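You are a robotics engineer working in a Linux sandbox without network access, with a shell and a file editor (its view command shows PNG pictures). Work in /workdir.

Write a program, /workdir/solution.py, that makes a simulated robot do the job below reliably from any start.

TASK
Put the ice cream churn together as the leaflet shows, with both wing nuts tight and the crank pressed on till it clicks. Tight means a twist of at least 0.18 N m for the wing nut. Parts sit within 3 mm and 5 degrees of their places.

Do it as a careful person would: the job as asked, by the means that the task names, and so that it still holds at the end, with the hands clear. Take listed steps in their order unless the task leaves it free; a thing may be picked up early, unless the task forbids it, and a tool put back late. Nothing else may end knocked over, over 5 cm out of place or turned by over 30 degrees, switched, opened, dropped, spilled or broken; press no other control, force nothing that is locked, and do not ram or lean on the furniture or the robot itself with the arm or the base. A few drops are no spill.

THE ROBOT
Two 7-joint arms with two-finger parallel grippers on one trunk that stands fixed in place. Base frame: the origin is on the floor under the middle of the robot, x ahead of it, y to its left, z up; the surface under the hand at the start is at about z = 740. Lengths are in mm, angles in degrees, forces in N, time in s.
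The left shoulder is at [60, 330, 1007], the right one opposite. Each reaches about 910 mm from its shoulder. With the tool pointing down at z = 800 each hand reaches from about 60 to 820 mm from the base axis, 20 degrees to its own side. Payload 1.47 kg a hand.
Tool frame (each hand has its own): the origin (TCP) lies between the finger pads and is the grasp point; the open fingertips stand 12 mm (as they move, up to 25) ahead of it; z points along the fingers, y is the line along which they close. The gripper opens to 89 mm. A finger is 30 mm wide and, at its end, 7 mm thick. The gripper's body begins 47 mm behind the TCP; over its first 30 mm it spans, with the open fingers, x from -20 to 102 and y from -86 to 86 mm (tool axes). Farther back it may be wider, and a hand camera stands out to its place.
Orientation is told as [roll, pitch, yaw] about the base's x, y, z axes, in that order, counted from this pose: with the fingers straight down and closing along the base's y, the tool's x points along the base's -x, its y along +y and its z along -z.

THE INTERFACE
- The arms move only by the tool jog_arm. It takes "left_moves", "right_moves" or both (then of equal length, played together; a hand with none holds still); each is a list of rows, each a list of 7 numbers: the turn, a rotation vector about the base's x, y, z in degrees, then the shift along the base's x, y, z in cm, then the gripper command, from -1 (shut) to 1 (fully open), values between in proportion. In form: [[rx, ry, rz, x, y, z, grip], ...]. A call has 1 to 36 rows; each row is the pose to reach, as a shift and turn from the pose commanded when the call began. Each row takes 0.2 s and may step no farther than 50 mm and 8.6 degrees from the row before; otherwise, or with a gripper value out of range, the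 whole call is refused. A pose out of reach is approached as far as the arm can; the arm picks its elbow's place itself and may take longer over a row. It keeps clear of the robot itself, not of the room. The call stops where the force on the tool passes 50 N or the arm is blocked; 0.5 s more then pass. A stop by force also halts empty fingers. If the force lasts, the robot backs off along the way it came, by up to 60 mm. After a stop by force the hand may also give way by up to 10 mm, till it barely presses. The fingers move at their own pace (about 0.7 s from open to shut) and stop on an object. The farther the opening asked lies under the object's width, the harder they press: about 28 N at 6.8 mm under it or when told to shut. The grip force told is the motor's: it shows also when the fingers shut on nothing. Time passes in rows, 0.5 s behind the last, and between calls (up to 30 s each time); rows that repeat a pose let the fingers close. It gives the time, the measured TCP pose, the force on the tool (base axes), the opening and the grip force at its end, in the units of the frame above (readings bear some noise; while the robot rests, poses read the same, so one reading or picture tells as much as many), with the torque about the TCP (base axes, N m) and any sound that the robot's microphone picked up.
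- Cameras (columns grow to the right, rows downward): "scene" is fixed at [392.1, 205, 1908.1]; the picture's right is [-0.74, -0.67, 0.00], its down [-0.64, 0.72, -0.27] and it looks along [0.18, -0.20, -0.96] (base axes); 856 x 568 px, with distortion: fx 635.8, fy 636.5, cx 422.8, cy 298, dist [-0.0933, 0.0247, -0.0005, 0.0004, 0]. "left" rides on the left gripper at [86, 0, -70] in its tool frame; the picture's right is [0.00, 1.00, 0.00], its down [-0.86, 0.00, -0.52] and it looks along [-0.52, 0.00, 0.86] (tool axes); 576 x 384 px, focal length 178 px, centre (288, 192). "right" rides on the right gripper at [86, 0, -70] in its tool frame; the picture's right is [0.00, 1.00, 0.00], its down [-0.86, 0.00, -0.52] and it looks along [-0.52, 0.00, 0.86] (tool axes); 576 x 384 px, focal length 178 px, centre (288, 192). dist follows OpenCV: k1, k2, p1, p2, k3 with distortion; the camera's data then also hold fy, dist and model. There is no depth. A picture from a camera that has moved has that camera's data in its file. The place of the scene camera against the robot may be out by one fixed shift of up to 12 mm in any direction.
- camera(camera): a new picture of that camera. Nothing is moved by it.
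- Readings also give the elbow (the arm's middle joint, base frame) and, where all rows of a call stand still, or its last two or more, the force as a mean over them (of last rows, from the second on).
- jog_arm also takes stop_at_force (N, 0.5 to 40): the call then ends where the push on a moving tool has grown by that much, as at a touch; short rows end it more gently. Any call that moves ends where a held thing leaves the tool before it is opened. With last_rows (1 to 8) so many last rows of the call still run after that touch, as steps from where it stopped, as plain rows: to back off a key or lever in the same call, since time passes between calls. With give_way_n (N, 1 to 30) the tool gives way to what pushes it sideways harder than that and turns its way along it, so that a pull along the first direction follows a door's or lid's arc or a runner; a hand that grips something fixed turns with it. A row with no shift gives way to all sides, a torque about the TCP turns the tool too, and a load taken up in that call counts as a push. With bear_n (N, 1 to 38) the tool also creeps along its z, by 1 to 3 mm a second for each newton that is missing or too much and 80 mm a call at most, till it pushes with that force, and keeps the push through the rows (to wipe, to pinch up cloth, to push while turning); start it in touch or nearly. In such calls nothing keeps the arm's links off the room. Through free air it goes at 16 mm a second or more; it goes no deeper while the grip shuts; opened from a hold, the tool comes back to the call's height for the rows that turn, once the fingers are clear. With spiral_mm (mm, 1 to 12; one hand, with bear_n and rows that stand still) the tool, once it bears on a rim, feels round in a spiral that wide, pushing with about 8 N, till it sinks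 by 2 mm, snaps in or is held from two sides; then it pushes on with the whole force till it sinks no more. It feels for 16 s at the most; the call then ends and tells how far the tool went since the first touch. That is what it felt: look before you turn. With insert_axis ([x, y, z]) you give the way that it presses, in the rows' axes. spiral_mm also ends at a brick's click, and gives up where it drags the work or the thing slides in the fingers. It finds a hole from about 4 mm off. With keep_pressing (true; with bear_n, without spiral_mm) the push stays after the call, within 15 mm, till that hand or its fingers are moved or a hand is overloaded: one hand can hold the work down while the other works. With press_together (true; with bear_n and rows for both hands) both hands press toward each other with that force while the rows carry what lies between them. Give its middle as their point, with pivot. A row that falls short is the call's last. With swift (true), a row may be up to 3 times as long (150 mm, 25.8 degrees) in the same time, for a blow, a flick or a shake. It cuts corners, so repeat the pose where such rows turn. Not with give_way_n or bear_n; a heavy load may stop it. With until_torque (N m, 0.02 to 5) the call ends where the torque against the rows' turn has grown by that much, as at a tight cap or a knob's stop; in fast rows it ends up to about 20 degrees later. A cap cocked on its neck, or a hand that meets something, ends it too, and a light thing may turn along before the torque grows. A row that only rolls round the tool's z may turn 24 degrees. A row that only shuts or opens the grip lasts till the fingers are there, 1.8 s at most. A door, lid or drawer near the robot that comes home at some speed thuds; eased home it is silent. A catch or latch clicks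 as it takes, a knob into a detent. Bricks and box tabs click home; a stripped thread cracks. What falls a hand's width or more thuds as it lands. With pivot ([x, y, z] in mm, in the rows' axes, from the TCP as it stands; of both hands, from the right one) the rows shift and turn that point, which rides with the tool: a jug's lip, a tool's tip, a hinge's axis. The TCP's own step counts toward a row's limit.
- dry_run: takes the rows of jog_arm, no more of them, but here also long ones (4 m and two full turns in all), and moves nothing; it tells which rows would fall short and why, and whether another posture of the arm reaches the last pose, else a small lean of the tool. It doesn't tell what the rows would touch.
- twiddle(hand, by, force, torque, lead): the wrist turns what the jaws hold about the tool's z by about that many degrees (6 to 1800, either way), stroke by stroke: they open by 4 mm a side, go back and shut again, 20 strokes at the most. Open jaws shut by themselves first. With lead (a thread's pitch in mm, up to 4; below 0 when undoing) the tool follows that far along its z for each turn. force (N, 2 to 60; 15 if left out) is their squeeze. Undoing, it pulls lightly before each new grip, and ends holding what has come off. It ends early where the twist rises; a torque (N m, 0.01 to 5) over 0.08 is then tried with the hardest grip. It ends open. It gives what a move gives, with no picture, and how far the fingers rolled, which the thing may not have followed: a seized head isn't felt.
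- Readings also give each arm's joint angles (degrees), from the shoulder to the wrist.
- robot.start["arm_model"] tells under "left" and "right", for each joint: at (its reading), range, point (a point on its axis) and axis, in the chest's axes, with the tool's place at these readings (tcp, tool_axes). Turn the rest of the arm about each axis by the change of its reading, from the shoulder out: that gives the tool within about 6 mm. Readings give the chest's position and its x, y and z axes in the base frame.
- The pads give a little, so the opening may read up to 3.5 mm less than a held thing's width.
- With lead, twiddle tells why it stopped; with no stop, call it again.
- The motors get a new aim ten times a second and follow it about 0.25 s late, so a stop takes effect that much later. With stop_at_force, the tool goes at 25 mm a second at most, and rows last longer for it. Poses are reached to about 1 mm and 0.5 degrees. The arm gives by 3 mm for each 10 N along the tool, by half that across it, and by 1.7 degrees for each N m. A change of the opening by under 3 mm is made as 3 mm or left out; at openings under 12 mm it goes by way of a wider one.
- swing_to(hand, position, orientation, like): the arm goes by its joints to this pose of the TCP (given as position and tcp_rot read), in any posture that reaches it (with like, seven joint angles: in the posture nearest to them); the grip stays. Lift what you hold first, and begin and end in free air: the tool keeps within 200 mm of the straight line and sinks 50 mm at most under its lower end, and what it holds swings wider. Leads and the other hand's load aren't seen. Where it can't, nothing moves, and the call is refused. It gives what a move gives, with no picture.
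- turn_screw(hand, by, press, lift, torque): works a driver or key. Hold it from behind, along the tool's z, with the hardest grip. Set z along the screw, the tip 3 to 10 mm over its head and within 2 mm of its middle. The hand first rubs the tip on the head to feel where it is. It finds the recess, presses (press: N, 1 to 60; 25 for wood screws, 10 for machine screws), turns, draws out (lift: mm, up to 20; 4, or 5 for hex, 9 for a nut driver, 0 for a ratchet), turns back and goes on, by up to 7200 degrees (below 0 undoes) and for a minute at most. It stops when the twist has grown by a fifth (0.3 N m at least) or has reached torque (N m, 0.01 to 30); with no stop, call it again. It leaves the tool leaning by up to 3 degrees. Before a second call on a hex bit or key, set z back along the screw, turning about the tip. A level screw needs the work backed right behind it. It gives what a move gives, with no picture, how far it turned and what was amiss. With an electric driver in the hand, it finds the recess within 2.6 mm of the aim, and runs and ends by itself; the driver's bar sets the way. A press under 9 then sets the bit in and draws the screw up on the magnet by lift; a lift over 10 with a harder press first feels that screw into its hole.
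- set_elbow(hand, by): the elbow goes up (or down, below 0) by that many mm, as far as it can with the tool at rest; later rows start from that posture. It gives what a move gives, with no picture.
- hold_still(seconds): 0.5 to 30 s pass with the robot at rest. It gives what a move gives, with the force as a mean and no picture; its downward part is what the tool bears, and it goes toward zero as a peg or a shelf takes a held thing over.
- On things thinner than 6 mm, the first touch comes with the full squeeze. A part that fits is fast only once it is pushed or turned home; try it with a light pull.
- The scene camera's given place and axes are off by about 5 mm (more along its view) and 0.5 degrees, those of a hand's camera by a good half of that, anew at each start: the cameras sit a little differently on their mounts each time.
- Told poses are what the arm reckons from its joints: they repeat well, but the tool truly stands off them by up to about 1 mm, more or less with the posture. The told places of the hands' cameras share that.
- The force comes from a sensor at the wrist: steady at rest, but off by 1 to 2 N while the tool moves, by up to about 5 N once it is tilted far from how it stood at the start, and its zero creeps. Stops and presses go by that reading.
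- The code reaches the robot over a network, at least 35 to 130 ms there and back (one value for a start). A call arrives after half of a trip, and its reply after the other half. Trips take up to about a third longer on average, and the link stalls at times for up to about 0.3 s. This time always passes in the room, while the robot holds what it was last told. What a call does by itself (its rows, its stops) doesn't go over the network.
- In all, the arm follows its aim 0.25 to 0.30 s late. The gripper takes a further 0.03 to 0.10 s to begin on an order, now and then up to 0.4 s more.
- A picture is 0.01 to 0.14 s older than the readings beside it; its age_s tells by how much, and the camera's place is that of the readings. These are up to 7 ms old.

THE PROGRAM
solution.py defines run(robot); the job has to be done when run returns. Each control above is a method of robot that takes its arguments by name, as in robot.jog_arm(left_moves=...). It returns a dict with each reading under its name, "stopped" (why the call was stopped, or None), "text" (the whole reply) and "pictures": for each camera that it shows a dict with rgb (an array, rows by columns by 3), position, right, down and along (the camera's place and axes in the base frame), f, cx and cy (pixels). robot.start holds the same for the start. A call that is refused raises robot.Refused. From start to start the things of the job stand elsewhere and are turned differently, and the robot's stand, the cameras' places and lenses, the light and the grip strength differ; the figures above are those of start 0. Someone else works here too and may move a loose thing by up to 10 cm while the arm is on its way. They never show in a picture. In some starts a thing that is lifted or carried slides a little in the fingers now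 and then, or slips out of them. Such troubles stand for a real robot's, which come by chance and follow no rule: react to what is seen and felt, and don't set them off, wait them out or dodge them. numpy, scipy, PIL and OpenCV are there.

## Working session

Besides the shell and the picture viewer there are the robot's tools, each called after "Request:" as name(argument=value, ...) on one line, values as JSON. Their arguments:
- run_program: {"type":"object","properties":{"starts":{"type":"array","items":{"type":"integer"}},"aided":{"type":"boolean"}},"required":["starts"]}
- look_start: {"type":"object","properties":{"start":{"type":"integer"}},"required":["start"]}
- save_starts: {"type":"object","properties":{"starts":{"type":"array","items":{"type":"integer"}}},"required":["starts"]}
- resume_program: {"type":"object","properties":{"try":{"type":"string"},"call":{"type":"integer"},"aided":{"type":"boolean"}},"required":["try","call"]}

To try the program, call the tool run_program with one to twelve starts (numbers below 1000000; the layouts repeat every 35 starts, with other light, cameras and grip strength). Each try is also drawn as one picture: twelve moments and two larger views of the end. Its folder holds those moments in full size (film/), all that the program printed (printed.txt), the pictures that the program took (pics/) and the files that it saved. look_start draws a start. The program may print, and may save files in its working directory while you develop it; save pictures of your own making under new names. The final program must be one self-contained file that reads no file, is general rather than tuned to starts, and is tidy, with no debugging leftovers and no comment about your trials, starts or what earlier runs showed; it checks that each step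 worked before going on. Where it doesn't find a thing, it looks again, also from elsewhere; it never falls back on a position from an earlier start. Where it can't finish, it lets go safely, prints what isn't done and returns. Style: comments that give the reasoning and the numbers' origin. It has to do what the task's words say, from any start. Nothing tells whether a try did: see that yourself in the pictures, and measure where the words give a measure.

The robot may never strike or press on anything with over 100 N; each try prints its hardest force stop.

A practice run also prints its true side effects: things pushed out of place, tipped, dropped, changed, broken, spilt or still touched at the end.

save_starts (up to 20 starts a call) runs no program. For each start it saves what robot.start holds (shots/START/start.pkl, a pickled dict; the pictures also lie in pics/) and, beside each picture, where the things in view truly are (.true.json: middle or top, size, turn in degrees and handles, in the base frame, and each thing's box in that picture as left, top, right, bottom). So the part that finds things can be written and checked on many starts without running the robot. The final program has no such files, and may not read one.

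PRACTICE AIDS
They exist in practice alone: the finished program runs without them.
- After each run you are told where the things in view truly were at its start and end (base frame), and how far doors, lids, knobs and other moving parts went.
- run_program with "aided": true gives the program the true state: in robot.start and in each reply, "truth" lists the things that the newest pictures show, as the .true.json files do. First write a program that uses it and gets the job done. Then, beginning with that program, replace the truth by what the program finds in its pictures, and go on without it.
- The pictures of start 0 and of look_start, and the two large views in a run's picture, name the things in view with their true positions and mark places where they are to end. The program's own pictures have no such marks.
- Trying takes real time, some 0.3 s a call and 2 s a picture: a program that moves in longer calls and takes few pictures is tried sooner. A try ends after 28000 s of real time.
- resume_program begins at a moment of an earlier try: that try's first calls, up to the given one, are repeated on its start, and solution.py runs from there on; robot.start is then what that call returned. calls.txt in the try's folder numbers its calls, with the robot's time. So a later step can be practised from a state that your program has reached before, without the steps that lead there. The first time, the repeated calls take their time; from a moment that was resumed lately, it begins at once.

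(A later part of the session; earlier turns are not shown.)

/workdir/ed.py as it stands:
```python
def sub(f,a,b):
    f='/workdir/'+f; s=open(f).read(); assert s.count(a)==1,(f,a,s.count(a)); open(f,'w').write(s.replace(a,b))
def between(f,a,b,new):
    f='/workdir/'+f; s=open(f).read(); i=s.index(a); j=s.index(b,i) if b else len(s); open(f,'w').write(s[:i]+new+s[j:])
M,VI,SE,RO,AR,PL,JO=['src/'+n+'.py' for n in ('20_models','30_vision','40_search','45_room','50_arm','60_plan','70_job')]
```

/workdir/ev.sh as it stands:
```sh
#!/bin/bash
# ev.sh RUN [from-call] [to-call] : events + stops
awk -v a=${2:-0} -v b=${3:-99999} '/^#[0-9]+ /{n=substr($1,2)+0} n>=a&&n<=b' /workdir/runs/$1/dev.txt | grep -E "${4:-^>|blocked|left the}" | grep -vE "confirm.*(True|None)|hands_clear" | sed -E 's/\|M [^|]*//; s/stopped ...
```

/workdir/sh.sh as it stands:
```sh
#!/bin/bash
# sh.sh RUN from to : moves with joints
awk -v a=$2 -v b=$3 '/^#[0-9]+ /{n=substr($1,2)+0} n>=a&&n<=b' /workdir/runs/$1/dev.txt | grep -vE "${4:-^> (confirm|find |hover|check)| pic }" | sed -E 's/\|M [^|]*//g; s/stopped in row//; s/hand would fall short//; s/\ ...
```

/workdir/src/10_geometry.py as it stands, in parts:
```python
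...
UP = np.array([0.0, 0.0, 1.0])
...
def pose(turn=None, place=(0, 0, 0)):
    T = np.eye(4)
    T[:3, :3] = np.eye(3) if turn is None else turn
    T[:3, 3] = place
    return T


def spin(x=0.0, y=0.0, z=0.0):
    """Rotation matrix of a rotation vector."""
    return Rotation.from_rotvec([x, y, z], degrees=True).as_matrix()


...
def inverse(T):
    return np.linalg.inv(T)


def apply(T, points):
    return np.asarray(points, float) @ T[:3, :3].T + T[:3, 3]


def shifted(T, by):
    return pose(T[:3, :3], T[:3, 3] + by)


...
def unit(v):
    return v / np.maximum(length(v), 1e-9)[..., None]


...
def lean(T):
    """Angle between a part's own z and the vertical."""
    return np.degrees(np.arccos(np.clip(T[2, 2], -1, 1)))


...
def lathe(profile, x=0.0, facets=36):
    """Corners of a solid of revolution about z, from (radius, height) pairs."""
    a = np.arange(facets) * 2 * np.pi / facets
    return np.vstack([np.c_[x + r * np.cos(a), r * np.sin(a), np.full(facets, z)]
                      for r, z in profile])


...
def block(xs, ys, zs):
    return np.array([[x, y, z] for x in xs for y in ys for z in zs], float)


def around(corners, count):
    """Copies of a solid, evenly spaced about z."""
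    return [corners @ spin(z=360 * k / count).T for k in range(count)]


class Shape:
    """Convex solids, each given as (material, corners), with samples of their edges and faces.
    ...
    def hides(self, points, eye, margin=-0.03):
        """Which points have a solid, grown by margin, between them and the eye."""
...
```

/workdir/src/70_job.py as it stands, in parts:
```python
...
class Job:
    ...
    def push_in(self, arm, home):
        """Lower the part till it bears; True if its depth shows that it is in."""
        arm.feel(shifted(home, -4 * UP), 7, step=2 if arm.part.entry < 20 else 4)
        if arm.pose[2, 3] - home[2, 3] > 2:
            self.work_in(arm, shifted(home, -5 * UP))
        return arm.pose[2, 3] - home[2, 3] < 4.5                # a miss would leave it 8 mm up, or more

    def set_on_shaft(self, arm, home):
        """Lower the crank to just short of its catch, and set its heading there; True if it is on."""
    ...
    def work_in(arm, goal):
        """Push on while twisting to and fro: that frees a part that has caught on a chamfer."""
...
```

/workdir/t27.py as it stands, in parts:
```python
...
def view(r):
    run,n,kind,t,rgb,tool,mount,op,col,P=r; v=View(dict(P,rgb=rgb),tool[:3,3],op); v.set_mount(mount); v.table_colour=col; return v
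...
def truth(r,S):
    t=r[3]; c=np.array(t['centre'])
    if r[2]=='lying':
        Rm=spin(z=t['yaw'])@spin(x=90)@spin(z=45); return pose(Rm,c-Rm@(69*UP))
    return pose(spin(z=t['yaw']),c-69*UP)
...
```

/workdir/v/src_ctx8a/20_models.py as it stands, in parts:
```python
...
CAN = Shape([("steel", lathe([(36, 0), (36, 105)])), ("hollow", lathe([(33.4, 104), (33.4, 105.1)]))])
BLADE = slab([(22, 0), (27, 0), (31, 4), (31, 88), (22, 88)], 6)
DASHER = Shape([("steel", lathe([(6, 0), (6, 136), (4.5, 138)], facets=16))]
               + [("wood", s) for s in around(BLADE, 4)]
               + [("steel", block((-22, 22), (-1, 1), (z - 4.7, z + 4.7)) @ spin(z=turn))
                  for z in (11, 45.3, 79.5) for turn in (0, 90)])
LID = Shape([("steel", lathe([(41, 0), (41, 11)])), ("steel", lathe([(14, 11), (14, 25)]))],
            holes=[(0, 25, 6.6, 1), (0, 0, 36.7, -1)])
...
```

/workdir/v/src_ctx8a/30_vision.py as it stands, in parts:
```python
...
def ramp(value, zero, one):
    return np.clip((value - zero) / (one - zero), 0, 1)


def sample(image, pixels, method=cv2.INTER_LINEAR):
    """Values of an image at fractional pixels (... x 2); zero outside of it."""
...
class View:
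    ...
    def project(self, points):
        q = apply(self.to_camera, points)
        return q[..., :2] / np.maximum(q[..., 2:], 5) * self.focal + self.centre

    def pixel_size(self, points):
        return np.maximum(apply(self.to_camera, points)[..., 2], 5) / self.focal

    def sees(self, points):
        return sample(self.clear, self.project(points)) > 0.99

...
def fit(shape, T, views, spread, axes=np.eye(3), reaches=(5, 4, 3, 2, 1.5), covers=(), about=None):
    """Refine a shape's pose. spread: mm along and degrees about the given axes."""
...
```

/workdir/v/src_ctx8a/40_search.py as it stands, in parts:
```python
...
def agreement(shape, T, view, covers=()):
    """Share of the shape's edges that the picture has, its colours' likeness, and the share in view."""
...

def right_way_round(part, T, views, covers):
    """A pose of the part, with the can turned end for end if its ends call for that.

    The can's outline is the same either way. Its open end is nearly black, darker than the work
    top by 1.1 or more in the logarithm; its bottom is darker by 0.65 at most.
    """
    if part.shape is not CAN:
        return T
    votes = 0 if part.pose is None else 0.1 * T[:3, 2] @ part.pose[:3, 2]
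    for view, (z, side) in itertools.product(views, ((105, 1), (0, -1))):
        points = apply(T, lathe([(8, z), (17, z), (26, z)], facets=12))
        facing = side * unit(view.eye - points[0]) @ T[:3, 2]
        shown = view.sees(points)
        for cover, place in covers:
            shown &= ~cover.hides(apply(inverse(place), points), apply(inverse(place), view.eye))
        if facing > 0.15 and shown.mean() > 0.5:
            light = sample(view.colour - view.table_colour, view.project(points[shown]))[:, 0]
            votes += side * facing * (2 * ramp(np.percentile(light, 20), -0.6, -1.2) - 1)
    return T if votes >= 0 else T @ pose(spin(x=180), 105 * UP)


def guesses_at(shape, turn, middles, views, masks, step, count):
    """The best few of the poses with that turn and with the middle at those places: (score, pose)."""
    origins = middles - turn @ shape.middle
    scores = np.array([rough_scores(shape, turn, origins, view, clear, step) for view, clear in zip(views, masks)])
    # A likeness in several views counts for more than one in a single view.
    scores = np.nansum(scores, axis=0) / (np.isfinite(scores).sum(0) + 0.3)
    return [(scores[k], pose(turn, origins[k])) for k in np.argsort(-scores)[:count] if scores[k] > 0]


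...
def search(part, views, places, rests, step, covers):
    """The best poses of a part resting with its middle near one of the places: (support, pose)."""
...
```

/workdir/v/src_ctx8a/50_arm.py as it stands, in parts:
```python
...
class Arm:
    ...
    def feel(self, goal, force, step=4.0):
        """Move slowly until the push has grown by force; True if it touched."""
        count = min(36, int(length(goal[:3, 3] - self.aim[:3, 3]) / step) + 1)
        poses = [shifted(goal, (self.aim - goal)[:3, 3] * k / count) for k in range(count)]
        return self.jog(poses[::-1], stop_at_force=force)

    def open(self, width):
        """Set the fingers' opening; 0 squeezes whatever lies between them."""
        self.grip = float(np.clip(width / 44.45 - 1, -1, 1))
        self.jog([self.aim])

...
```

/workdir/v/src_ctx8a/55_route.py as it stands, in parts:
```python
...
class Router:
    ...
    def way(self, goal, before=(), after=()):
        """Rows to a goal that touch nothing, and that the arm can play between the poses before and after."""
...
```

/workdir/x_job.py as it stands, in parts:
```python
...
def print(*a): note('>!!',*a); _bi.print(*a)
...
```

```bash
cd /workdir && cat > /tmp/e4.py <<'EOF'
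from ed import *
sub(M,'block((-22, 22), (-1, 1), (z - 4.7, z + 4.7))','block((-22, 22), (-2, 2), (z - 5, z + 5))')
sub(M,'''LID = Shape(''','''DASHER_STEM = Shape([("steel", lathe([(6, 92), (6, 136), (4.5, 138)], facets=16))], spacing=1)
LID = Shape(''')
between(SE,'def right_way_round(','def guesses_at(','''def mouth_vote(T, view, covers):
    """Above 0 if the can's ends look as the pose has them, below 0 if they look swapped.

    Its open end is darker than the work top by 1.1 or more in the logarithm, its bottom by 0.65 at most.
    """
    vote = 0.0
    for z, side in ((105, 1), (0, -1)):
        points = apply(T, lathe([(8, z), (17, z), (26, z)], facets=12))
        facing = side * unit(view.eye - points[0]) @ T[:3, 2]
        shown = view.sees(points)
        for cover, place in covers:
            shown &= ~cover.hides(apply(inverse(place), points), apply(inverse(place), view.eye))
        if facing > 0.15 and shown.mean() > 0.5:
            light = sample(view.colour - view.table_colour, view.project(points[shown]))[:, 0]
            vote += side * facing * (2 * ramp(np.percentile(light, 20), -0.6, -1.2) - 1)
    return vote


def stem_vote(T, view, covers):
    """Above 0 if the dasher's stem shows where the pose has it, below 0 if it is missing there."""
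    edges, _, shown = agreement(DASHER_STEM, T, view, [*covers, (DASHER_BLADES, T)])
    return (edges - 0.2) * shown


def right_way_round(part, T, views, covers):
    """The pose, or the same turned end for end: the can and the dasher's blades fit either way."""
    if part.shape is CAN:
        vote, height = mouth_vote, 105
    elif part.shape is DASHER and lean(T) > 45:
        vote, height = stem_vote, 88
    else:
        return T

    def votes(T):
        as_before = 0 if part.pose is None else T[:3, 2] @ part.pose[:3, 2]
        return sum(vote(T, view, covers) for view in views) + 0.05 * as_before

    return max(T, T @ pose(spin(x=180), height * UP), key=votes)


''')
sub(M,'''DASHER_STEM = Shape(''','''DASHER_BLADES = Shape([("wood", s) for s in around(BLADE, 4)], spacing=30)
DASHER_STEM = Shape(''')
EOF
PYTHONPATH=. python3 /tmp/e4.py; cat > t28.py <<'EOF'
from t27 import *
for r in R:
    if r[2]!='lying': continue
    v=view(r); T=truth(r,DASHER); T=fit(DASHER,T,[v],[3,3,.3,.01,.01,3],reaches=(3,2,1.5))
    F=T@pose(spin(x=180),88*UP); F2=fit(DASHER,F,[v],[30,30,.3,.01,.01,20]); T2=F2@pose(spin(x=180),88*UP)
    print(r[0][-5:],r[1],'%.1f'%v.pixel_size(T[:3,3]),'agree %.2f'%agreement(DASHER,T,v)[0],'true %.2f false %.2f | from false fit: true %.2f false %.2f'%tuple(stem_vote(X,v,[]) for X in (T,F,T2,F2)),(T2-T)[:3,3])
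EOF
OMP_NUM_THREADS=1 timeout 300 python3 t28.py
```

```text
art11 15 1.6 agree 0.39 true 0.45 false 0.02 | from false fit: true 0.25 false -0.05 [1.28 2.36 0.01]
art11 16 1.6 agree 0.36 true 0.36 false -0.10 | from false fit: true 0.24 false -0.08 [-2.63  1.75 -0.02]
art11 17 1.4 agree 0.41 true 0.27 false -0.08 | from false fit: true 0.17 false -0.09 [-0.15  2.34 -0.  ]
art11 18 1.4 agree 0.38 true 0.36 false -0.08 | from false fit: true 0.30 false -0.09 [ 1.55 -0.21 -0.04]
art11 19 0.9 agree 0.26 true 0.04 false -0.06 | from false fit: true 0.04 false -0.05 [-0.58  0.03  0.  ]
art11 21 1.4 agree 0.46 true 0.26 false -0.11 | from false fit: true 0.21 false -0.06 [-1.23  0.33 -0.04]
art11 22 1.4 agree 0.40 true 0.15 false -0.17 | from false fit: true 0.17 false -0.17 [-0.09  0.04 -0.04]
art11 23 0.7 agree 0.29 true -0.08 false -0.14 | from false fit: true -0.07 false -0.11 [-3.61 -0.09 -0.01]
art13 17 1.5 agree 0.39 true 0.09 false -0.04 | from false fit: true 0.23 false -0.08 [ 0.08 -1.85 -0.  ]
art13 18 1.5 agree 0.39 true 0.22 false -0.05 | from false fit: true 0.29 false -0.07 [ 1.29 -2.74 -0.02]
art13 19 0.7 agree 0.34 true -0.02 false -0.06 | from false fit: true -0.05 false -0.02 [ 0.37 -3.16 -0.07]
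art14 23 1.6 agree 0.60 true 0.33 false -0.06 | from false fit: true 0.15 false -0.07 [ 1.58 -0.08 -0.  ]
art14 24 1.6 agree 0.72 true 0.47 false -0.00 | from false fit: true 0.35 false -0.02 [ 2.18  0.36 -0.08]
art14 25 1.4 agree 0.52 true 0.47 false -0.03 | from false fit: true 0.26 false -0.04 [ 2.08  0.34 -0.03]
art16 42 1.4 agree 0.74 true 0.33 false -0.11 | from false fit: true 0.29 false -0.10 [-0.14 -2.51 -0.02]
art16 43 1.4 agree 0.69 true 0.44 false -0.12 | from false fit: true 0.36 false -0.09 [-0.21 -2.54 -0.03]
art16 44 1.4 agree 0.67 true 0.39 false -0.09 | from false fit: true 0.35 false -0.11 [-0.16 -2.41 -0.02]
art68 61 1.6 agree 0.64 true 0.27 false -0.14 | from false fit: true 0.20 false -0.13 [ 2.17  0.36 -0.05]
art68 62 1.6 agree 0.66 true 0.26 false -0.15 | from false fit: true 0.19 false -0.12 [ 2.14  0.43 -0.03]
art68 63 1.6 agree 0.65 true 0.32 false -0.14 | from false fit: true 0.29 false -0.15 [ 2.15  0.49 -0.04]
art68 64 1.6 agree 0.67 true 0.41 false -0.11 | from false fit: true 0.30 false -0.06 [ 2.    0.46 -0.02]
art68 65 1.6 agree 0.65 true 0.35 false -0.14 | from false fit: true 0.32 false -0.14 [ 2.03  0.3  -0.06]
art68 66 1.6 agree 0.66 true 0.40 false -0.19 | from false fit: true 0.28 false -0.15 [ 1.81  0.4  -0.01]
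art68 67 1.6 agree 0.67 true 0.32 false -0.10 | from false fit: true 0.26 false -0.10 [ 2.3   0.36 -0.06]
art68 68 1.6 agree 0.68 true 0.35 false -0.16 | from false fit: true 0.27 false -0.13 [ 1.98  0.45 -0.02]
art68 17 1.6 agree 0.67 true 0.48 false -0.19 | from false fit: true 0.36 false -0.14 [ 1.62 -0.32 -0.01]
art68 18 1.6 agree 0.66 true 0.53 false -0.14 | from false fit: true 0.45 false -0.17 [ 2.46 -0.54 -0.02]
art68 19 1.0 agree 0.68 true 0.43 false -0.17 | from false fit: true 0.31 false -0.17 [ 2.22 -0.62 -0.13]
art68 21 1.6 agree 0.63 true 0.50 false -0.08 | from false fit: true 0.39 false -0.07 [ 1.67  0.05 -0.04]
art68 22 1.6 agree 0.68 true 0.44 false -0.15 | from false fit: true 0.37 false -0.14 [ 2.2   0.17 -0.03]
art68 23 1.4 agree 0.56 true 0.51 false -0.12 | from false fit: true 0.22 false -0.11 [2.28 0.14 0.04]
rt120 30 1.5 agree 0.58 true 0.19 false -0.11 | from false fit: true 0.18 false -0.12 [ 0.34 -0.33 -0.01]
rt120 31 1.5 agree 0.65 true 0.10 false -0.09 | from false fit: true 0.07 false -0.12 [ 2.07 -1.44 -0.07]
rt120 32 1.0 agree 0.61 true 0.23 false -0.10 | from false fit: true 0.18 false -0.12 [ 1.86 -1.48 -0.03]
rt120 33 1.5 agree 0.59 true 0.28 false -0.07 | from false fit: true 0.20 false -0.11 [ 1.12 -0.94  0.  ]
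rt120 34 1.5 agree 0.61 true 0.07 false -0.08 | from false fit: true 0.06 false -0.08 [ 2.   -1.46 -0.06]
rt120 35 1.0 agree 0.60 true 0.17 false -0.07 | from false fit: true 0.14 false -0.09 [ 1.86 -1.52 -0.05]
rt120 36 1.5 agree 0.58 true 0.19 false -0.11 | from false fit: true 0.18 false -0.10 [ 0.2  -0.29 -0.01]
rt120 37 1.5 agree 0.63 true 0.09 false -0.07 | from false fit: true 0.09 false -0.11 [ 1.89 -1.42 -0.01]
rt120 38 1.1 agree 0.60 true 0.21 false -0.08 | from false fit: true 0.13 false -0.10 [ 1.45 -1.4  -0.03]
rt120 39 1.5 agree 0.58 true 0.30 false -0.10 | from false fit: true 0.26 false -0.13 [ 0.64 -0.62  0.  ]
rt120 40 1.5 agree 0.64 true 0.01 false -0.12 | from false fit: true 0.00 false -0.11 [ 1.99 -1.42 -0.05]
rt120 41 1.1 agree 0.68 true 0.08 false -0.00 | from false fit: true 0.03 false -0.00 [ 1.91 -1.48 -0.03]
rt120 42 1.5 agree 0.61 true 0.26 false -0.05 | from false fit: true 0.22 false -0.07 [ 0.23 -0.34 -0.02]
rt120 43 1.5 agree 0.62 true 0.04 false -0.08 | from false fit: true 0.04 false -0.09 [ 2.06 -1.47 -0.05]
```

```bash
cd /workdir && cat > /tmp/e5.py <<'EOF'
from ed import *
between(JO,'    def push_in(self, arm, home):','    def set_on_shaft(','''    def push_in(self, arm, home):
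        """Lower the part till it bears; True if its depth shows that it is in.

        A miss leaves it 8 mm up or more. The dasher's height in the fingers is hard to see, but a miss
        leaves that one on the can's rim.
        """
        doubt = 15 if arm.part.shape is DASHER else 0
        arm.feel(shifted(home, -4 * UP), 7, step=2 if arm.part.entry < 20 else 4)
        if arm.pose[2, 3] - home[2, 3] > 2 + doubt:
            self.work_in(arm, shifted(home, -5 * UP))
        return arm.pose[2, 3] - home[2, 3] < 4.5 + doubt

''')
EOF
PYTHONPATH=. python3 /tmp/e5.py; for r in 125 132; do echo == $r; grep -n -B7 -A5 -E "passed 50|50 N|limit" runs/029_start$r/dev.txt | grep -v " dry " | sed -E 's/\|M [^|]*//g; s/\|J [^|]*//' | cut -c1-200 | head -30; done; ls runs/029_start125; grep -n -i "force" runs/029_start125/calls.txt | grep -v stop_at | head
```

```text
== 125
746-#644 1089 l 2 |p 618.9 50.7 958.7|a -22.4 11.2 -0.4|F 0.0 0.9 -0.4|o 23.1|  
747-#645 1090 l 2 |p 619.0 50.8 954.7|a -22.4 11.2 -0.4|F -0.3 0.7 -0.1|o 23.1|  
748-#646 1092 l 7 {'stop_at_force': 7}|p 619.0 50.4 941.5|a -22.4 11.2 -0.4|F -0.2 0.9 -0.3|o 23.1|  
749-#647 pic 87 left 
750-> check_hold crank pinch moved 0.0 0.0 -0.3 turn -0.5 -2.1 0.3 agree 0.65 err -2.0 -2.4 -0.8 t1 y-90 
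751-#648 1096 l 14 {'stop_at_force': 15}|p 619.2 50.7 938.7|a -22.4 11.4 -0.3|F -3.8 3.4 9.2|o 23.1|  
752-#649 1100 l 18 {'stop_at_force': 24}|p 619.3 50.5 938.2|a -22.4 11.9 -0.4|F -12.0 9.2 25.8|o 23.1|  
753:#650 1105 l 21 {'stop_at_force': 32}|p 619.1 50.8 936.9|a -22.6 12.1 -0.8|F -4.3 3.0 4.7|o 23.1| stopped in row 21 (left hand): the force on the tool passed its limit at 52 N (the readings are fro
754-#651 1106 l 1 |p 619.1 50.8 936.9|a -22.5 12.1 -0.7|F -3.4 2.9 4.4|o 23.1|  {'stops so far': '1, the hardest at 52 N'}
755-#652 1107 l 1 |p 619.0 50.8 936.8|a -22.6 12.1 -0.8|F 0.0 0.6 0.4|o 41.2|  {'stops so far': '1, the hardest at 52 N'}
756-#653 1108 l 3 |p 615.9 52.7 980.8|a -22.6 12.1 -0.8|F -0.3 0.9 0.1|o 41.2|  {'stops so far': '1, the hardest at 52 N'}
757-#654 pic 88 left 
758-> find_off_table crank True n17 (621.4 49.7 906.2) yaw-91 lean0.5 0.74 err 0.0 -1.2 -0.6 t0 y-90 
== 132
786-#649 1066 r 20 |p 464.0 36.9 794.0|a 30.4 -0.2 0.3|F 0.7 0.3 -0.1|o 48.7|  
787-#650 pic 111 right 
788-> confirm left wing nut True max0.68 last0.68 d 0.5 -0.5 -0.0 err 0.4 0.2 -0.1 t90 y120 
789-> hover True roll-17 (450.8 29.6 746.9) yaw120 lean90.0 
790-#651 1067 r 2 |p 464.3 36.8 794.2|a 30.4 -0.2 0.4|F 0.5 0.5 0.1|o 48.7|  
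791-#652 1071 r 18 {'stop_at_force': 4}|p 463.9 37.2 763.0|a 30.3 -0.2 0.3|F -0.2 0.2 0.3|o 48.7| stopped in row 18 (right hand): FORCE;  
792-#653 1072 r 2 |p 464.1 36.3 765.3|a 30.3 -0.2 0.4|F 0.5 0.6 -0.2|o 48.7|  
793:#654 1074 r 1 |p 464.4 36.7 767.6|a 30.3 -0.1 0.1|F 1.1 1.2 3.7|o 13.6| stopped in row 1 (right hand): the force on the tool passed its limit at 50 N (the readings are from after the stop); the co
794->!! left wing nut: the fingers did not close on it
795-> hands_clear 
796:#655 1075 r 1 |p 464.3 36.6 767.5|a 30.3 -0.1 0.1|F 0.6 0.5 -0.2|o 31.3|  {'stops so far': '1, the hardest at 50 N'}
797:#656 1076 r 3 |p 463.1 35.0 809.6|a 30.3 -0.6 0.0|F 0.8 0.5 -0.5|o 31.3|  {'stops so far': '1, the hardest at 50 N'}
798:#657 1077 r 2 |p 465.3 37.1 813.0|a 30.4 -0.0 0.2|F 0.8 0.6 -0.5|o 31.6|  {'stops so far': '1, the hardest at 50 N'}
799:#659 1082 r 20 |p 300.6 -480.0 1050.4|a -0.0 0.0 0.1|F 1.1 0.5 0.0|o 31.3|  {'stops so far': '1, the hardest at 50 N'}
800-> advance ===== left wing nut #659
801:#661 1086 l 13 |p 451.4 140.4 939.8|a -36.3 19.9 0.3|F 0.5 -1.0 0.2|o 51.3|  {'stops so far': '1, the hardest at 50 N'}
802-#662 pic 112 left 
803:#664 1088 l 6 |p 356.4 12.7 940.1|a -36.3 20.0 0.3|F 0.4 -0.8 0.2|o 51.3|  {'stops so far': '1, the hardest at 50 N'}
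804-#665 pic 113 left 
805-> confirm pail None max-1.00 last-1.00 d 0.0 0.0 0.0 err -1.1 0.9 -0.1 t0 y-87 
806-> confirm left wing nut False max0.11 last0.11 d 0.0 0.0 0.0 err 12.4 8.2 -4.1 t0 y16 
807-> confirm crank None max-1.00 last-1.00 d 0.0 0.0 0.0 err -0.2 2.1 -0.2 t88 y169 
808-> look_for ===== left wing nut #665
809:#667 1090 l 6 |p 451.3 141.3 1000.1|a -36.3 20.0 0.2|F 0.5 -1.2 0.3|o 51.3|  {'stops so far': '1, the hardest at 50 N'}
810-#668 pic 114 left 
811:#670 1092 l 6 |p 356.2 12.2 999.9|a -36.3 20.0 0.3|F 0.6 -1.0 0.5|o 51.3|  {'stops so far': '1, the hardest at 50 N'}
812-#671 pic 115 left 
813-> confirm pail None max-1.00 last-1.00 d 0.0 0.0 0.0 err -1.1 0.9 -0.1 t0 y-87 
814-> confirm crank None max-1.00 last-1.00 d 0.0 0.0 0.0 err -0.2 2.1 -0.2 t88 y169 
815-> find left wing nut True max0.66 last0.32 w(250,) (447.2 27.9 739.9) yaw-164 lean0.0 err -0.8 0.9 0.1 t0 y16 [3s]
calls.txt
dev.txt
film
film.png
log.pkl
pics
printed.txt
solution.py
```

```bash
cd /workdir && python3 - <<'EOF'
import glob,re
for f in sorted(glob.glob('runs/02[5689]*/dev.txt')):
    L=open(f).read().split('\n'); plan=''
    for i,l in enumerate(L):
        if l.startswith('> plan'): plan=l
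        m=re.match(r'> hover True roll(-?\d+) .*lean90',l)
        if m and 'wing' in plan and abs(int(m[1]))>10:
            mv=[x for x in L[i+1:i+7] if x.startswith('#')][:5]
            z=[re.search(r'\|p \S+ \S+ (\S+)',x)[1] for x in mv if '|p' in x][1:4]; o=[re.search(r'\|o (\S+)\|',x)[1] for x in mv if '|o' in x][3:4]
            F=[re.search(r'\|F ([^|]+)',x)[1] for x in mv if '|F' in x][3:4]
            print(f[5:17],m[1],re.search(r'c\d.*',plan)[0][:46],z,o,F,L[i-1].split('err')[1][:16])
EOF
```

```text
025_start12/ 17 c5.6 az4 t-0 r0>az73 t90 px-0 d6.3 w34  ['763.1|a', '765.5|a', '765.6|a'] ['33.6'] ['0.2 -0.4 -0.1']  0.2 0.4 -0.1 t9
025_start13/ 17 c5.2 az0 t-0 r0>az28 t90 px-0 d6.4 w34  ['763.1|a', '765.6|a', '765.6|a'] ['33.6'] ['0.2 -0.1 -0.3']  -0.8 -0.1 -0.0 
025_start14/ -17 c5.8 az12 t-0 r0>az62 t90 px0 d6.4 w34  ['763.0|a', '765.2|a', '765.2|a'] ['33.6'] ['0.0 -0.1 0.4']  0.1 0.5 0.0 t90
025_start14/ -17 c5.5 az1 t-0 r0>az2 t90 px0 d6.3 w34  ['762.9|a', '765.2|a', '765.2|a'] ['33.6'] ['0.0 -0.1 0.4']  -0.3 -0.2 -0.0 
026_start58/ -17 c5.3 az14 t-0 r0>az17 t90 px-0 d6.4 w34  ['764.1|a', '766.1|a', '766.0|a'] ['33.7'] ['-0.3 0.2 -0.1']  -0.8 1.2 -0.0 t
026_start58/ 17 c5.3 az-5 t-0 r0>az-31 t90 px-0 d6.3 w34  ['763.7|a', '766.3|a', '766.5|a'] ['33.7'] ['-0.4 0.3 -0.6']  -0.7 -0.4 -0.0 
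026_start58/ -17 c7.3 az176 t-0 r0>az3 t90 px0 d6.2 w34  ['762.3|a', '764.3|a', '764.3|a'] ['33.7'] ['-0.1 0.2 -0.3']  -0.2 0.3 -0.1 t
026_start60/ -17 c6.3 az8 t-0 r0>az2 t90 px0 d6.4 w34  ['762.6|a', '764.8|a', '764.7|a'] ['33.5'] ['-0.3 0.1 0.8']  0.6 0.0 -0.0 t9
026_start63/ 17 c6.4 az-122 t-0 r0>az-45 t90 px-0 d6.3 w34  ['762.6|a', '764.8|a', '765.1|a'] ['33.6'] ['0.1 0.1 0.1']  -0.6 -0.6 -0.0 
026_start64/ 17 c5.4 az-1 t-0 r0>az13 t90 px-0 d6.3 w34  ['763.1|a', '765.7|a', '765.7|a'] ['33.5'] ['-0.3 -0.3 0.1']  -0.2 0.7 0.0 t9
026_start64/ 17 c6.7 az-28 t-0 r0>az135 t-0 px0 d6.4 w34 [4s] ['764.1|a', '766.0|a', '766.0|a'] ['33.5'] ['-0.3 -0.4 -0.3']  -0.1 1.3 -0.0 t
026_start64/ 17 c5.3 az-44 t-0 r0>az-32 t90 px0 d6.3 w34  ['763.2|a', '765.1|a', '765.1|a'] ['33.5'] ['0.0 0.2 -0.5']  -0.4 0.8 -0.1 t
026_start65/ 17 c6.0 az9 t-0 r0>az13 t90 px-0 d6.3 w34  ['762.7|a', '764.9|a', '764.8|a'] ['33.7'] ['0.2 -0.3 -0.3']  0.2 0.2 -0.0 t9
026_start66/ -17 c5.5 az1 t-0 r0>az-13 t90 px-0 d6.3 w34  ['763.8|a', '766.2|a', '766.3|a'] ['33.5'] ['0.4 -0.2 0.1']  -1.8 -1.7 -0.0 
026_start88/ -17 c6.6 az119 t-0 r0>az47 t90 px0 d6.4 w34  ['763.2|a', '765.2|a', '765.2|a'] ['33.5'] ['0.5 0.1 0.0']  0.3 0.4 -0.0 t9
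026_start88/ -17 c5.3 az-1 t-0 r0>az-28 t90 px0 d6.4 w34  ['763.7|a', '765.9|a', '766.1|a'] ['33.5'] ['-0.1 -0.4 -0.6']  0.3 0.9 -0.0 t9
028_start68/ 17 c5.4 az-4 t-0 r0>az-2 t90 px-0 d6.4 w34  ['763.5|a', '765.5|a', '765.5|a'] ['33.5'] ['0.4 0.0 -0.2']  0.4 -1.4 0.0 t9
028_start68/ 17 c5.4 az2 t-0 r0>az-32 t90 px-0 d6.3 w34  ['763.3|a', '765.4|a', '765.5|a'] ['33.5'] ['-0.8 0.4 -0.5']  1.2 0.1 -0.0 t9
028_start70/ 17 c5.5 az3 t-0 r0>az-17 t90 px-0 d6.2 w34  ['762.5|a', '765.0|a', '773.7|a'] ['15.2'] ['-2.0 -1.0 13.3']  -0.8 1.3 0.0 t9
028_start70/ 17 c5.0 az86 t-5 r0>az90 t-5 px3 d5.4 w22 [7s] ['765.4|a', '767.0|a', '767.0|a'] ['21.6'] ['-0.1 0.7 0.4']  0.1 0.2 -0.0 t9
028_start70/ 17 c5.4 az0 t-0 r0>az-17 t90 px-0 d6.3 w34  ['762.4|a', '764.2|a', '771.7|a'] ['13.6'] ['0.1 -1.5 12.0']  -0.1 0.2 0.0 t9
028_start70/ 17 c6.4 az22 t-0 r0>az-17 t90 px-0 d6.4 w34  ['762.5|a', '764.4|a', '764.5|a'] ['33.6'] ['0.0 0.4 -0.2']  -0.8 1.1 -0.0 t
028_start72/ -17 c5.2 az-87 t-0 r0>az45 t-0 px-0 d6.2 w22 [21s] ['763.7|a', '764.4|a', '764.6|a'] ['21.6'] ['-0.5 0.0 0.3']  -1.1 -1.0 -0.1 
028_start72/ -17 c6.2 az-45 t-0 r0>az-13 t90 px0 d6.3 w34  ['762.2|a', '764.4|a', '771.2|a'] ['13.6'] ['-0.2 0.9 11.9']  -0.4 -0.7 -0.1 
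028_start72/ -17 c5.3 az-2 t-0 r0>az-43 t90 px-0 d6.3 w34  ['762.6|a', '764.7|a', '764.7|a'] ['33.6'] ['-0.7 0.0 0.4']  -0.3 -1.3 -0.0 
028_start72/ -17 c5.3 az-10 t-0 r0>az-43 t90 px0 d6.4 w34  ['762.4|a', '764.6|a', '764.7|a'] ['33.6'] ['-0.9 -0.3 0.1']  -0.8 -0.3 -0.1 
028_start75/ -17 c7.6 az0 t-0 r0>az-26 t90 px-3 d6.3 w34 [2s] ['762.8|a', '764.9|a', '764.9|a'] ['33.7'] ['0.6 -0.5 -0.2']  1.1 0.5 -0.0 t9
028_start77/ 17 c6.7 az-125 t-0 r0>az43 t90 px-0 d6.3 w34  ['763.0|a', '765.1|a', '765.2|a'] ['33.6'] ['0.3 0.4 0.5']  -0.2 0.2 -0.0 t
028_start77/ -17 c6.9 az-166 t-0 r0>az-13 t90 px-3 d6.3 w34  ['762.3|a', '764.4|a', '764.4|a'] ['33.6'] ['0.3 -0.3 -0.1']  0.1 0.4 -0.1 t9
028_start77/ -17 c5.3 az-0 t-0 r0>az-43 t90 px0 d6.4 w34  ['764.1|a', '766.2|a', '766.3|a'] ['33.6'] ['0.5 -1.2 -0.4']  -0.1 -0.3 -0.0 
028_start77/ -17 c8.2 az31 t35 r0>az90 t35 px-10 d4.0 w22 [6s] ['768.4|a', '770.6|a', '772.6|a'] ['10.0'] ['-0.1 0.5 4.2']  0.1 0.0 -0.0 t9
028_start77/ -17 c5.4 az1 t-0 r0>az-42 t90 px-0 d6.3 w34  ['762.6|a', '764.9|a', '765.0|a'] ['33.6'] ['0.6 -1.3 0.3']  0.1 1.0 -0.0 t9
028_start78/ 17 c5.8 az-2 t-0 r0>az13 t90 px-0 d6.3 w34  ['763.2|a', '765.1|a', '765.1|a'] ['33.6'] ['-0.3 0.1 0.1']  -0.3 -0.0 -0.0 
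028_start78/ -17 c6.2 az-114 t-0 r0>az2 t90 px-0 d6.4 w34  ['763.0|a', '765.4|a', '765.5|a'] ['33.6'] ['-0.3 0.0 0.7']  0.5 -0.2 -0.0 t
028_start78/ -17 c10.3 az-118 t-0 r0>az2 t90 px-0 d6.3 w34 [8s] ['762.7|a', '764.9|a', '765.8|a'] ['33.6'] ['0.1 0.1 0.6']  -0.1 0.5 -0.0 t
028_start78/ -17 c7.5 az-152 t-0 r0>az47 t90 px0 d6.4 w34  ['762.8|a', '764.7|a', '764.8|a'] ['33.6'] ['-0.3 -0.3 0.4']  -1.8 -0.0 -0.0 
028_start78/ -17 c7.7 az-149 t-0 r0>az77 t90 px0 d6.4 w34  ['762.8|a', '764.8|a', '764.8|a'] ['33.6'] ['-0.2 0.0 0.3']  -1.4 -0.4 -0.0 
028_start78/ -17 c10.0 az-152 t-0 r0>az-13 t90 px-0 d6.4 w34 [7 ['762.4|a', '764.6|a', '764.7|a'] ['33.9'] ['-0.1 -0.3 0.5']  -1.5 -0.3 -0.0 
029_start106 17 c6.4 az-114 t-0 r0>az43 t90 px-0 d6.4 w34  ['762.4|a', '764.6|a', '764.5|a'] ['33.5'] ['0.3 0.0 0.3']  -0.2 0.7 -0.0 t
029_start106 17 c5.7 az-48 t-0 r0>az11 t90 px-0 d6.3 w34  ['763.0|a', '765.3|a', '765.5|a'] ['33.5'] ['0.1 -0.7 0.0']  0.1 0.5 -0.0 t9
029_start111 -17 c5.4 az-2 t-0 r0>az32 t90 px0 d6.3 w34  ['763.2|a', '765.1|a', '765.1|a'] ['33.6'] ['-0.1 -0.2 0.1']  0.6 0.8 -0.0 t9
029_start111 17 c5.2 az2 t-0 r0>az25 t90 px0 d6.4 w34  ['762.8|a', '765.0|a', '773.3|a'] ['13.7'] ['-2.9 -0.5 13.3']  0.5 -0.1 0.0 t9
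029_start117 17 c7.3 az-170 t-0 r0>az-46 t90 px0 d6.2 w34  ['763.4|a', '765.0|a', '765.2|a'] ['33.6'] ['0.1 -0.4 0.0']  -0.1 0.2 -0.0 t
029_start118 17 c5.2 az-1 t-0 r0>az28 t90 px0 d6.4 w34  ['762.4|a', '764.8|a', '764.7|a'] ['33.7'] ['-0.5 0.0 0.1']  -0.3 -0.9 -0.0 
029_start124 -17 c7.1 az166 t-0 r0>az-27 t90 px-0 d6.4 w34  ['763.0|a', '765.5|a', '765.4|a'] ['33.6'] ['-0.2 1.0 -0.1']  0.5 -0.6 -0.1 t
029_start124 -17 c5.3 az57 t-0 r0>az3 t90 px-0 d6.4 w34  ['764.6|a', '766.9|a', '766.9|a'] ['33.6'] ['0.1 0.3 -0.2']  -0.3 -0.4 0.0 t
029_start125 -17 c6.2 az-78 t-0 r0>az2 t90 px-0 d6.4 w34  ['763.3|a', '765.6|a', '765.8|a'] ['33.6'] ['-0.2 0.2 -0.2']  1.2 -0.3 -0.0 t
029_start129 17 c9.5 az-33 t30 r-0>az90 t30 px-10 d4.5 w22 [6s ['768.7|a', '769.7|a', '769.8|a'] ['20.4'] ['-0.2 0.4 0.1']  -0.4 0.2 -0.0 t
029_start129 17 c5.5 az9 t-0 r0>az-2 t90 px-0 d6.3 w34  ['763.0|a', '765.3|a', '765.4|a'] ['33.5'] ['-0.6 -0.2 -0.6']  0.2 -0.3 -0.0 t
029_start132 -17 c7.2 az-177 t-0 r0>az-13 t90 px-3 d6.3 w34  ['763.1|a', '765.4|a', '765.6|a'] ['33.6'] ['0.3 -0.4 0.5']  -0.4 0.3 -0.0 t
029_start132 -17 c16.1 az-20 t30 r0>az0 t30 px-10 d4.5 w34 [6s] ['766.9|a', '766.9|a', '768.3|a'] ['33.6'] ['0.7 -0.7 3.0']  -0.1 0.2 -0.1 t
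029_start132 -17 c5.5 az1 t-0 r0>az-25 t90 px-0 d6.4 w34  ['762.3|a', '764.2|a', '764.2|a'] ['33.6'] ['0.8 -1.2 0.3']  -0.8 0.2 -0.0 t
029_start132 -17 c5.7 az30 t-0 r0>az-24 t90 px-0 d6.3 w34  ['763.0|a', '765.3|a', '767.6|a'] ['13.6'] ['1.1 1.2 3.7']  0.4 0.2 -0.1 t9
```

```bash
cd /workdir && for r in 111 132 125; do echo == $r; W=150 ./ev.sh 029_start$r 150 9999 '^>' | grep -B4 -A3 -E "moved$|not go in|crank: there" | grep -v "^> advance" | head -34; done
```

```text
== 111
> find Rnut True max0.45 last0.41 w(250,) (530.9 -225.2 747.0) yaw167 lean90.0 err 3.4 -4.3 -5.0 t48 y-45 [6s]
> find Rnut False max0.37 last0.29 w(12,)  [3s]
> plan Rnut L11 r M c5.5 az72 t-0 r0>az44 t90 px-0 d6.4 w34 
> confirm Rnut False max0.29 last0.29 d 0.0 0.0 0.0 err 2.7 -4.4 -5.0 t48 y-45 
>!! Rnut: it has been moved
> look_for ===== Rnut #423
> find Rnut False max0.36 last0.24 w(250,)  [3s]
> find Rnut True max0.44 last0.35 w(250,) (525.7 -223.9 747.0) yaw148 lean90.0 err 1.6 -4.4 -5.0 t48 y-45 [6s]
> find Rnut False max0.39 last0.27 w(12,)  [3s]
> plan Rnut L11 r M c5.4 az55 t-0 r0>az24 t90 px0 d6.4 w34 
> confirm Rnut False max0.27 last0.27 d 0.0 0.0 0.0 err 0.8 -2.6 -5.0 t48 y-45 
>!! Rnut: it has been moved
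> look_for ===== Rnut #451
> find Rnut False max0.33 last0.26 w(250,)  [3s]
== 132
> check_hold Rnut pinch moved -0.3 0.0 0.0 turn -0.0 0.7 -0.1 agree 0.78 err -1.3 4.3 -0.2 t12 y-165 
> check_hold Rnut pinch moved 0.0 -0.0 -0.4 turn -0.0 0.8 0.0 agree 0.77 err -1.8 3.8 -0.1 t13 y-165 
> check_hold Rnut pinch moved 0.1 0.0 -0.2 turn 0.0 -0.1 -0.2 agree 0.75 err -0.8 4.4 -0.5 t14 y-165 
> check_hold Rnut pinch moved 0.1 -0.1 0.5 turn 0.1 -0.4 -0.0 agree 0.82 err 0.6 -0.3 -4.3 t77 y-66 
>!! Rnut: it does not go in
> confirm Rnut False max0.42 last0.35 d 0.0 0.0 0.0 err 5.2 2.5 -1.3 t113 y-67 
> look_for ===== Rnut #304
== 125
> find crank False max0.68 last0.02 w(12,)  
> plan crank L11 r lean0@504,-75 c4.1 az88 t55 r0>az-12 t-35 px-10 d12.6 w24 
> hover True roll-0 (411.1 -9.3 752.1) yaw-1 lean89.9 
> check_hold crank pinch moved -0.4 -0.1 0.5 turn 0.4 -1.4 0.3 agree 0.76 err 2.3 -1.4 -0.6 t88 y-1 
>!! crank: there is no free way
> find crank False max0.61 last0.16 w(12,)  [2s]
> plan crank L11 r lean0@557,-140 c4.4 az88 t60 r0>az8 t-30 px-7 d8.7 w24 
```

```bash
cd /workdir && W=150 ./ev.sh 029_start111 440 520 '^>' | head -20; echo; W=150 ./ev.sh 029_start132 190 310 '^>' | head -24; ./sh.sh 029_start132 205 232 | cut -c1-140
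```

```text
> find Rnut False max0.39 last0.27 w(12,)  [3s]
> plan Rnut L11 r M c5.4 az55 t-0 r0>az24 t90 px0 d6.4 w34 
> confirm Rnut False max0.27 last0.27 d 0.0 0.0 0.0 err 0.8 -2.6 -5.0 t48 y-45 
>!! Rnut: it has been moved
> advance ===== Rnut #451
> look_for ===== Rnut #451
> find Rnut False max0.33 last0.26 w(250,)  [3s]
> find Rnut False max0.40 last0.37 w(250,)  [5s]
> find_off_table Rnut True n10 (521.9 -206.5 741.8) yaw-46 lean49.0 0.44 0.47 0.45 0.36 err -0.1 0.8 -2.9 t48 y-45 
> find Rnut False max0.51 last0.27 w(12,)  [2s]
> plan Rnut L11 l lean0@531,-33 c7.4 az-34 t10 r-0>az-54 t58 px-3 d7.0 w4 
> hover True roll-46 (522.6 -206.9 745.5) yaw-44 lean49.0 
> check_hold Rnut pinch moved -0.2 -0.7 -0.1 turn 6.0 0.3 -4.0 agree 0.62 err 0.8 0.9 0.0 t3 y-53 
> advance ===== Rnut #492
> find Rnut False max0.48 last0.17 w(12,)  [3s]
> plan Rnut L11 r M c2.0 az29 t30 r0>az27 t30 px-3 d9.9 w34 
> hover True roll0 (530.3 -33.9 740.0) yaw-60 lean0.2 
> check_hold Rnut pinch moved -1.1 -0.4 1.3 turn 0.0 -2.1 -0.1 agree 0.59 err -0.4 0.8 -1.3 t0 y-64 
> check_hold Rnut pinch moved -1.2 -0.1 1.0 turn -0.3 1.8 0.5 agree 0.56 err -0.9 0.3 -3.0 t2 y-63 

> check_hold bridge pinch moved -0.8 0.1 0.6 turn 0.2 0.2 -0.1 agree 0.86 err -0.8 0.3 -1.1 t0 y90 
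> check_hold bridge pinch moved 0.0 0.0 -0.0 turn 0.0 0.1 0.0 agree 0.86 err -1.6 -0.3 -0.9 t0 y90 
> find_off_table bridge True n9 (654.4 49.4 875.8) yaw-90 lean0.0 0.84 err -0.6 0.4 -1.2 t0 y90 
> misfit bridge 0.39 local (-0.4 0.6 -0.9) yaw-0 lean0.0 err -0.6 0.4 -1.2 t0 y90 
> advance ===== Rnut #203
> find Rnut False max0.78 last0.21 w(12,)  [3s]
> plan Rnut L11 r M c5.3 az25 t60 r0>az-75 t-30 px-10 d4.3 w34 
> hover True roll-0 (814.2 -220.5 747.0) yaw-65 lean90.0 
> check_hold Rnut pinch moved -1.5 -0.0 1.0 turn -0.2 1.7 0.3 agree 0.79 err -0.5 1.5 -0.5 t1 y-165 
> check_hold Rnut pinch moved -0.8 -0.1 -0.1 turn 0.1 2.6 -0.0 agree 0.79 err -0.7 2.0 -0.5 t1 y-165 
> check_hold Rnut pinch moved -1.0 -0.1 0.4 turn 0.2 2.1 -0.3 agree 0.81 err -1.0 3.3 -0.7 t4 y-164 
> check_hold Rnut pinch moved -0.6 0.1 -0.2 turn -0.2 2.7 0.2 agree 0.83 err -0.4 2.9 -0.2 t6 y-165 
> check_hold Rnut pinch moved -0.5 0.1 0.3 turn -0.2 0.5 0.2 agree 0.85 err -0.6 3.2 -0.5 t9 y-164 
> check_hold Rnut pinch moved -0.7 0.1 0.1 turn -0.0 1.2 -0.1 agree 0.83 err -0.8 3.7 -0.5 t9 y-165 
> check_hold Rnut pinch moved -0.7 0.0 -0.2 turn 0.0 2.4 -0.1 agree 0.83 err -0.8 4.6 -0.5 t10 y-165 
> check_hold Rnut pinch moved 0.2 0.0 -0.0 turn -0.0 -0.5 -0.1 agree 0.76 err -1.1 4.8 -0.9 t13 y-165 
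> check_hold Rnut pinch moved -0.3 0.0 0.0 turn -0.0 0.7 -0.1 agree 0.78 err -1.3 4.3 -0.2 t12 y-165 
> check_hold Rnut pinch moved 0.0 -0.0 -0.4 turn -0.0 0.8 0.0 agree 0.77 err -1.8 3.8 -0.1 t13 y-165 
> check_hold Rnut pinch moved 0.1 0.0 -0.2 turn 0.0 -0.1 -0.2 agree 0.75 err -0.8 4.4 -0.5 t14 y-165 
> check_hold Rnut pinch moved 0.1 -0.1 0.5 turn 0.1 -0.4 -0.0 agree 0.82 err 0.6 -0.3 -4.3 t77 y-66 
>!! Rnut: it does not go in
> advance ===== Rnut #298
> confirm Rnut False max0.42 last0.35 d 0.0 0.0 0.0 err 5.2 2.5 -1.3 t113 y-67 
> look_for ===== Rnut #304
#205 323 r 14 |p 744.6 -314.8 939.9|a 8.0 20.1 -0.2|F 0.5 0.8 -0.7|o 71.6|J -4 30 6 88 -1 42 -7|  
#208 326 r 6 |p 723.1 -156.3 940.2|a 8.1 20.1 -0.2|F 0.1 1.0 -0.6|o 71.6|J 11 30 6 88 -8 43 12|  
> plan Rnut L11 r M c5.3 az25 t60 r0>az-75 t-30 px-10 d4.3 w34 
#212 331 r 1 |p 723.0 -156.2 940.2|a 8.1 20.1 -0.2|F 0.2 1.1 -0.5|o 49.6|J 11 30 6 88 -8 43 12|  
#214 335 r 9 |p 790.0 -232.1 795.3|a 24.6 59.9 0.2|F -0.2 1.3 -1.0|o 49.6|J -22 61 29 97 -27 -26 -14|  
#216 336 r 2 |p 790.0 -232.2 795.4|a 24.6 59.9 0.2|F -0.2 1.4 -1.0|o 49.6|J -22 61 29 97 -27 -26 -14|  
#217 341 r 18 {'stop_at_force': 4}|p 790.0 -231.9 764.2|a 25.2 59.9 0.2|F 0.2 1.6 -0.2|o 49.6|J -22 66 29 94 -28 -28 -15|  18 (right hand): 
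#218 342 r 2 |p 790.0 -232.0 765.3|a 25.1 59.9 0.2|F -0.1 1.5 -1.1|o 49.6|J -22 66 29 94 -28 -28 -15|  
#219 343 r 1 |p 790.1 -232.0 765.4|a 25.1 59.9 0.2|F 0.0 1.5 -1.0|o 33.9|J -22 66 29 94 -28 -28 -15|  
#220 344 r 3 |p 789.6 -232.2 805.8|a 25.1 59.9 0.2|F -0.1 1.7 -0.8|o 33.9|J -23 60 30 98 -28 -25 -13|  
#222 350 r 22 |p 680.7 -116.6 943.7|a -65.9 -11.9 -0.4|F 0.7 0.1 -0.5|o 33.9|J 34 48 -38 58 38 86 68|  
#223 352 r 5 |p 660.7 -65.9 965.5|a -74.9 -30.1 -0.4|F 0.3 0.7 -0.3|o 33.9|J 33 43 -34 65 53 87 73|  
#225 353 r 2 |p 660.4 -67.9 965.9|a -75.0 -31.5 0.1|F -0.1 0.8 -0.3|o 33.9|J 33 43 -34 66 54 86 72|  
#226 354 r 3 |p 660.5 -68.2 928.1|a -75.0 -31.5 0.1|F 0.0 0.8 -0.6|o 33.9|J 34 44 -33 70 54 82 69|  
#228 356 r 2 |p 660.5 -69.1 927.9|a -74.7 -34.2 0.2|F 0.1 0.4 -0.3|o 33.9|J 32 44 -32 70 56 83 67|  
#229 357 r 2 |p 660.8 -69.5 921.6|a -74.7 -34.2 0.2|F 0.1 1.2 -0.3|o 33.9|J 32 44 -32 71 56 82 67|  
#230 358 r 5 {'stop_at_force': 2.5}|p 660.8 -69.5 917.1|a -74.7 -34.2 0.2|F 0.4 1.2 0.0|o 33.9|J 32 44 -32 71 56 82 67|  5 (right hand): FOR
#231 360 r 6 {'stop_at_force': 4}|p 660.7 -69.5 922.4|a -74.7 -34.2 0.2|F -0.1 0.7 -0.9|o 33.9|J 32 44 -32 71 56 82 67|  
#232 361 r 2 |p 660.6 -69.4 927.3|a -74.7 -34.2 0.2|F 0.3 0.6 -0.7|o 33.9|J 32 44 -32 70 56 83 67|  
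```

```bash
cd /workdir && python3 - <<'EOF'
import glob,re,collections
import numpy as np
D=collections.defaultdict(list)
for f in sorted(glob.glob('runs/02[5689]*/dev.txt')):
    L=[l for l in open(f).read().split('\n') if l.startswith('>')]
    for i,l in enumerate(L):
        m=re.match(r'> plan (\w+ wing nut|can|dasher|lid|bridge|crank) L\d+ \w M .*>az\S+ t(\S+) ',l)
        if not m: continue
        ch=[]; end=''
        for x in L[i+1:]:
            if x.startswith('> check_hold'): ch.append(x)
            elif x.startswith(('>!!','> plan','> advance','> tighten')): end=x; break
        if len(ch)<2: continue
        e=re.search(r'err (\S+) (\S+) (\S+) t(\d+)',ch[1])
        if not e: continue
        k=(m[1].split()[-1],int(round(float(m[2])/30)*30))
        D[k].append((np.hypot(float(e[1]),float(e[2])),int(e[4]),len(ch),end[4:].split(': ')[-1][:12] if end.startswith('>!!') else ''))
for k in sorted(D):
    v=D[k]; print(k,len(v),'xy %.1f/%.1f tilt %.1f/%d'%(np.median([x[0] for x in v]),np.percentile([x[0] for x in v],90),np.median([x[1] for x in v]),np.percentile([x[1] for x in v],90)),dict(sorted(collections.Counter(x[2] for x in v).items())),dict(collections.Counter(x[3] for x in v if x[3])))
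EOF
```

```text
('bridge', 0) 29 xy 0.9/1.5 tilt 0.0/1 {2: 25, 3: 1, 6: 1, 7: 2} {}
('bridge', 30) 7 xy 0.5/1.2 tilt 0.0/0 {2: 7} {}
('can', -30) 3 xy 0.3/0.8 tilt 0.0/143 {2: 3} {}
('can', 0) 38 xy 0.7/1.1 tilt 0.0/1 {2: 37, 3: 1} {'the pail has': 1, 'it slipped o': 1}
('can', 30) 5 xy 0.5/0.8 tilt 0.0/0 {2: 5} {}
('crank', 0) 33 xy 1.9/2.9 tilt 1.0/1 {2: 19, 3: 11, 4: 1, 6: 2} {'it did not c': 1, 'The churn is': 31}
('crank', 30) 2 xy 3.6/4.7 tilt 3.0/4 {2: 2} {'The churn is': 2}
('dasher', 0) 34 xy 0.7/1.7 tilt 0.0/1 {2: 30, 3: 1, 11: 1, 12: 2} {'it does not ': 3}
('dasher', 30) 9 xy 0.4/1.1 tilt 0.0/1 {2: 8, 3: 1} {}
('lid', 0) 38 xy 1.1/2.0 tilt 1.0/1 {2: 37, 3: 1} {}
('nut', -30) 3 xy 2.1/2.1 tilt 2.0/2 {2: 2, 12: 1} {'it does not ': 1}
('nut', 0) 2 xy 0.7/0.8 tilt 3.5/3 {2: 1, 3: 1} {}
('nut', 30) 1 xy 0.9/0.9 tilt 2.0/2 {5: 1} {}
('nut', 90) 68 xy 0.8/1.5 tilt 3.0/3 {2: 49, 3: 10, 4: 4, 5: 3, 7: 1, 11: 1} {'there is no ': 1, 'it slipped o': 18, 'the arm fell': 1}
```

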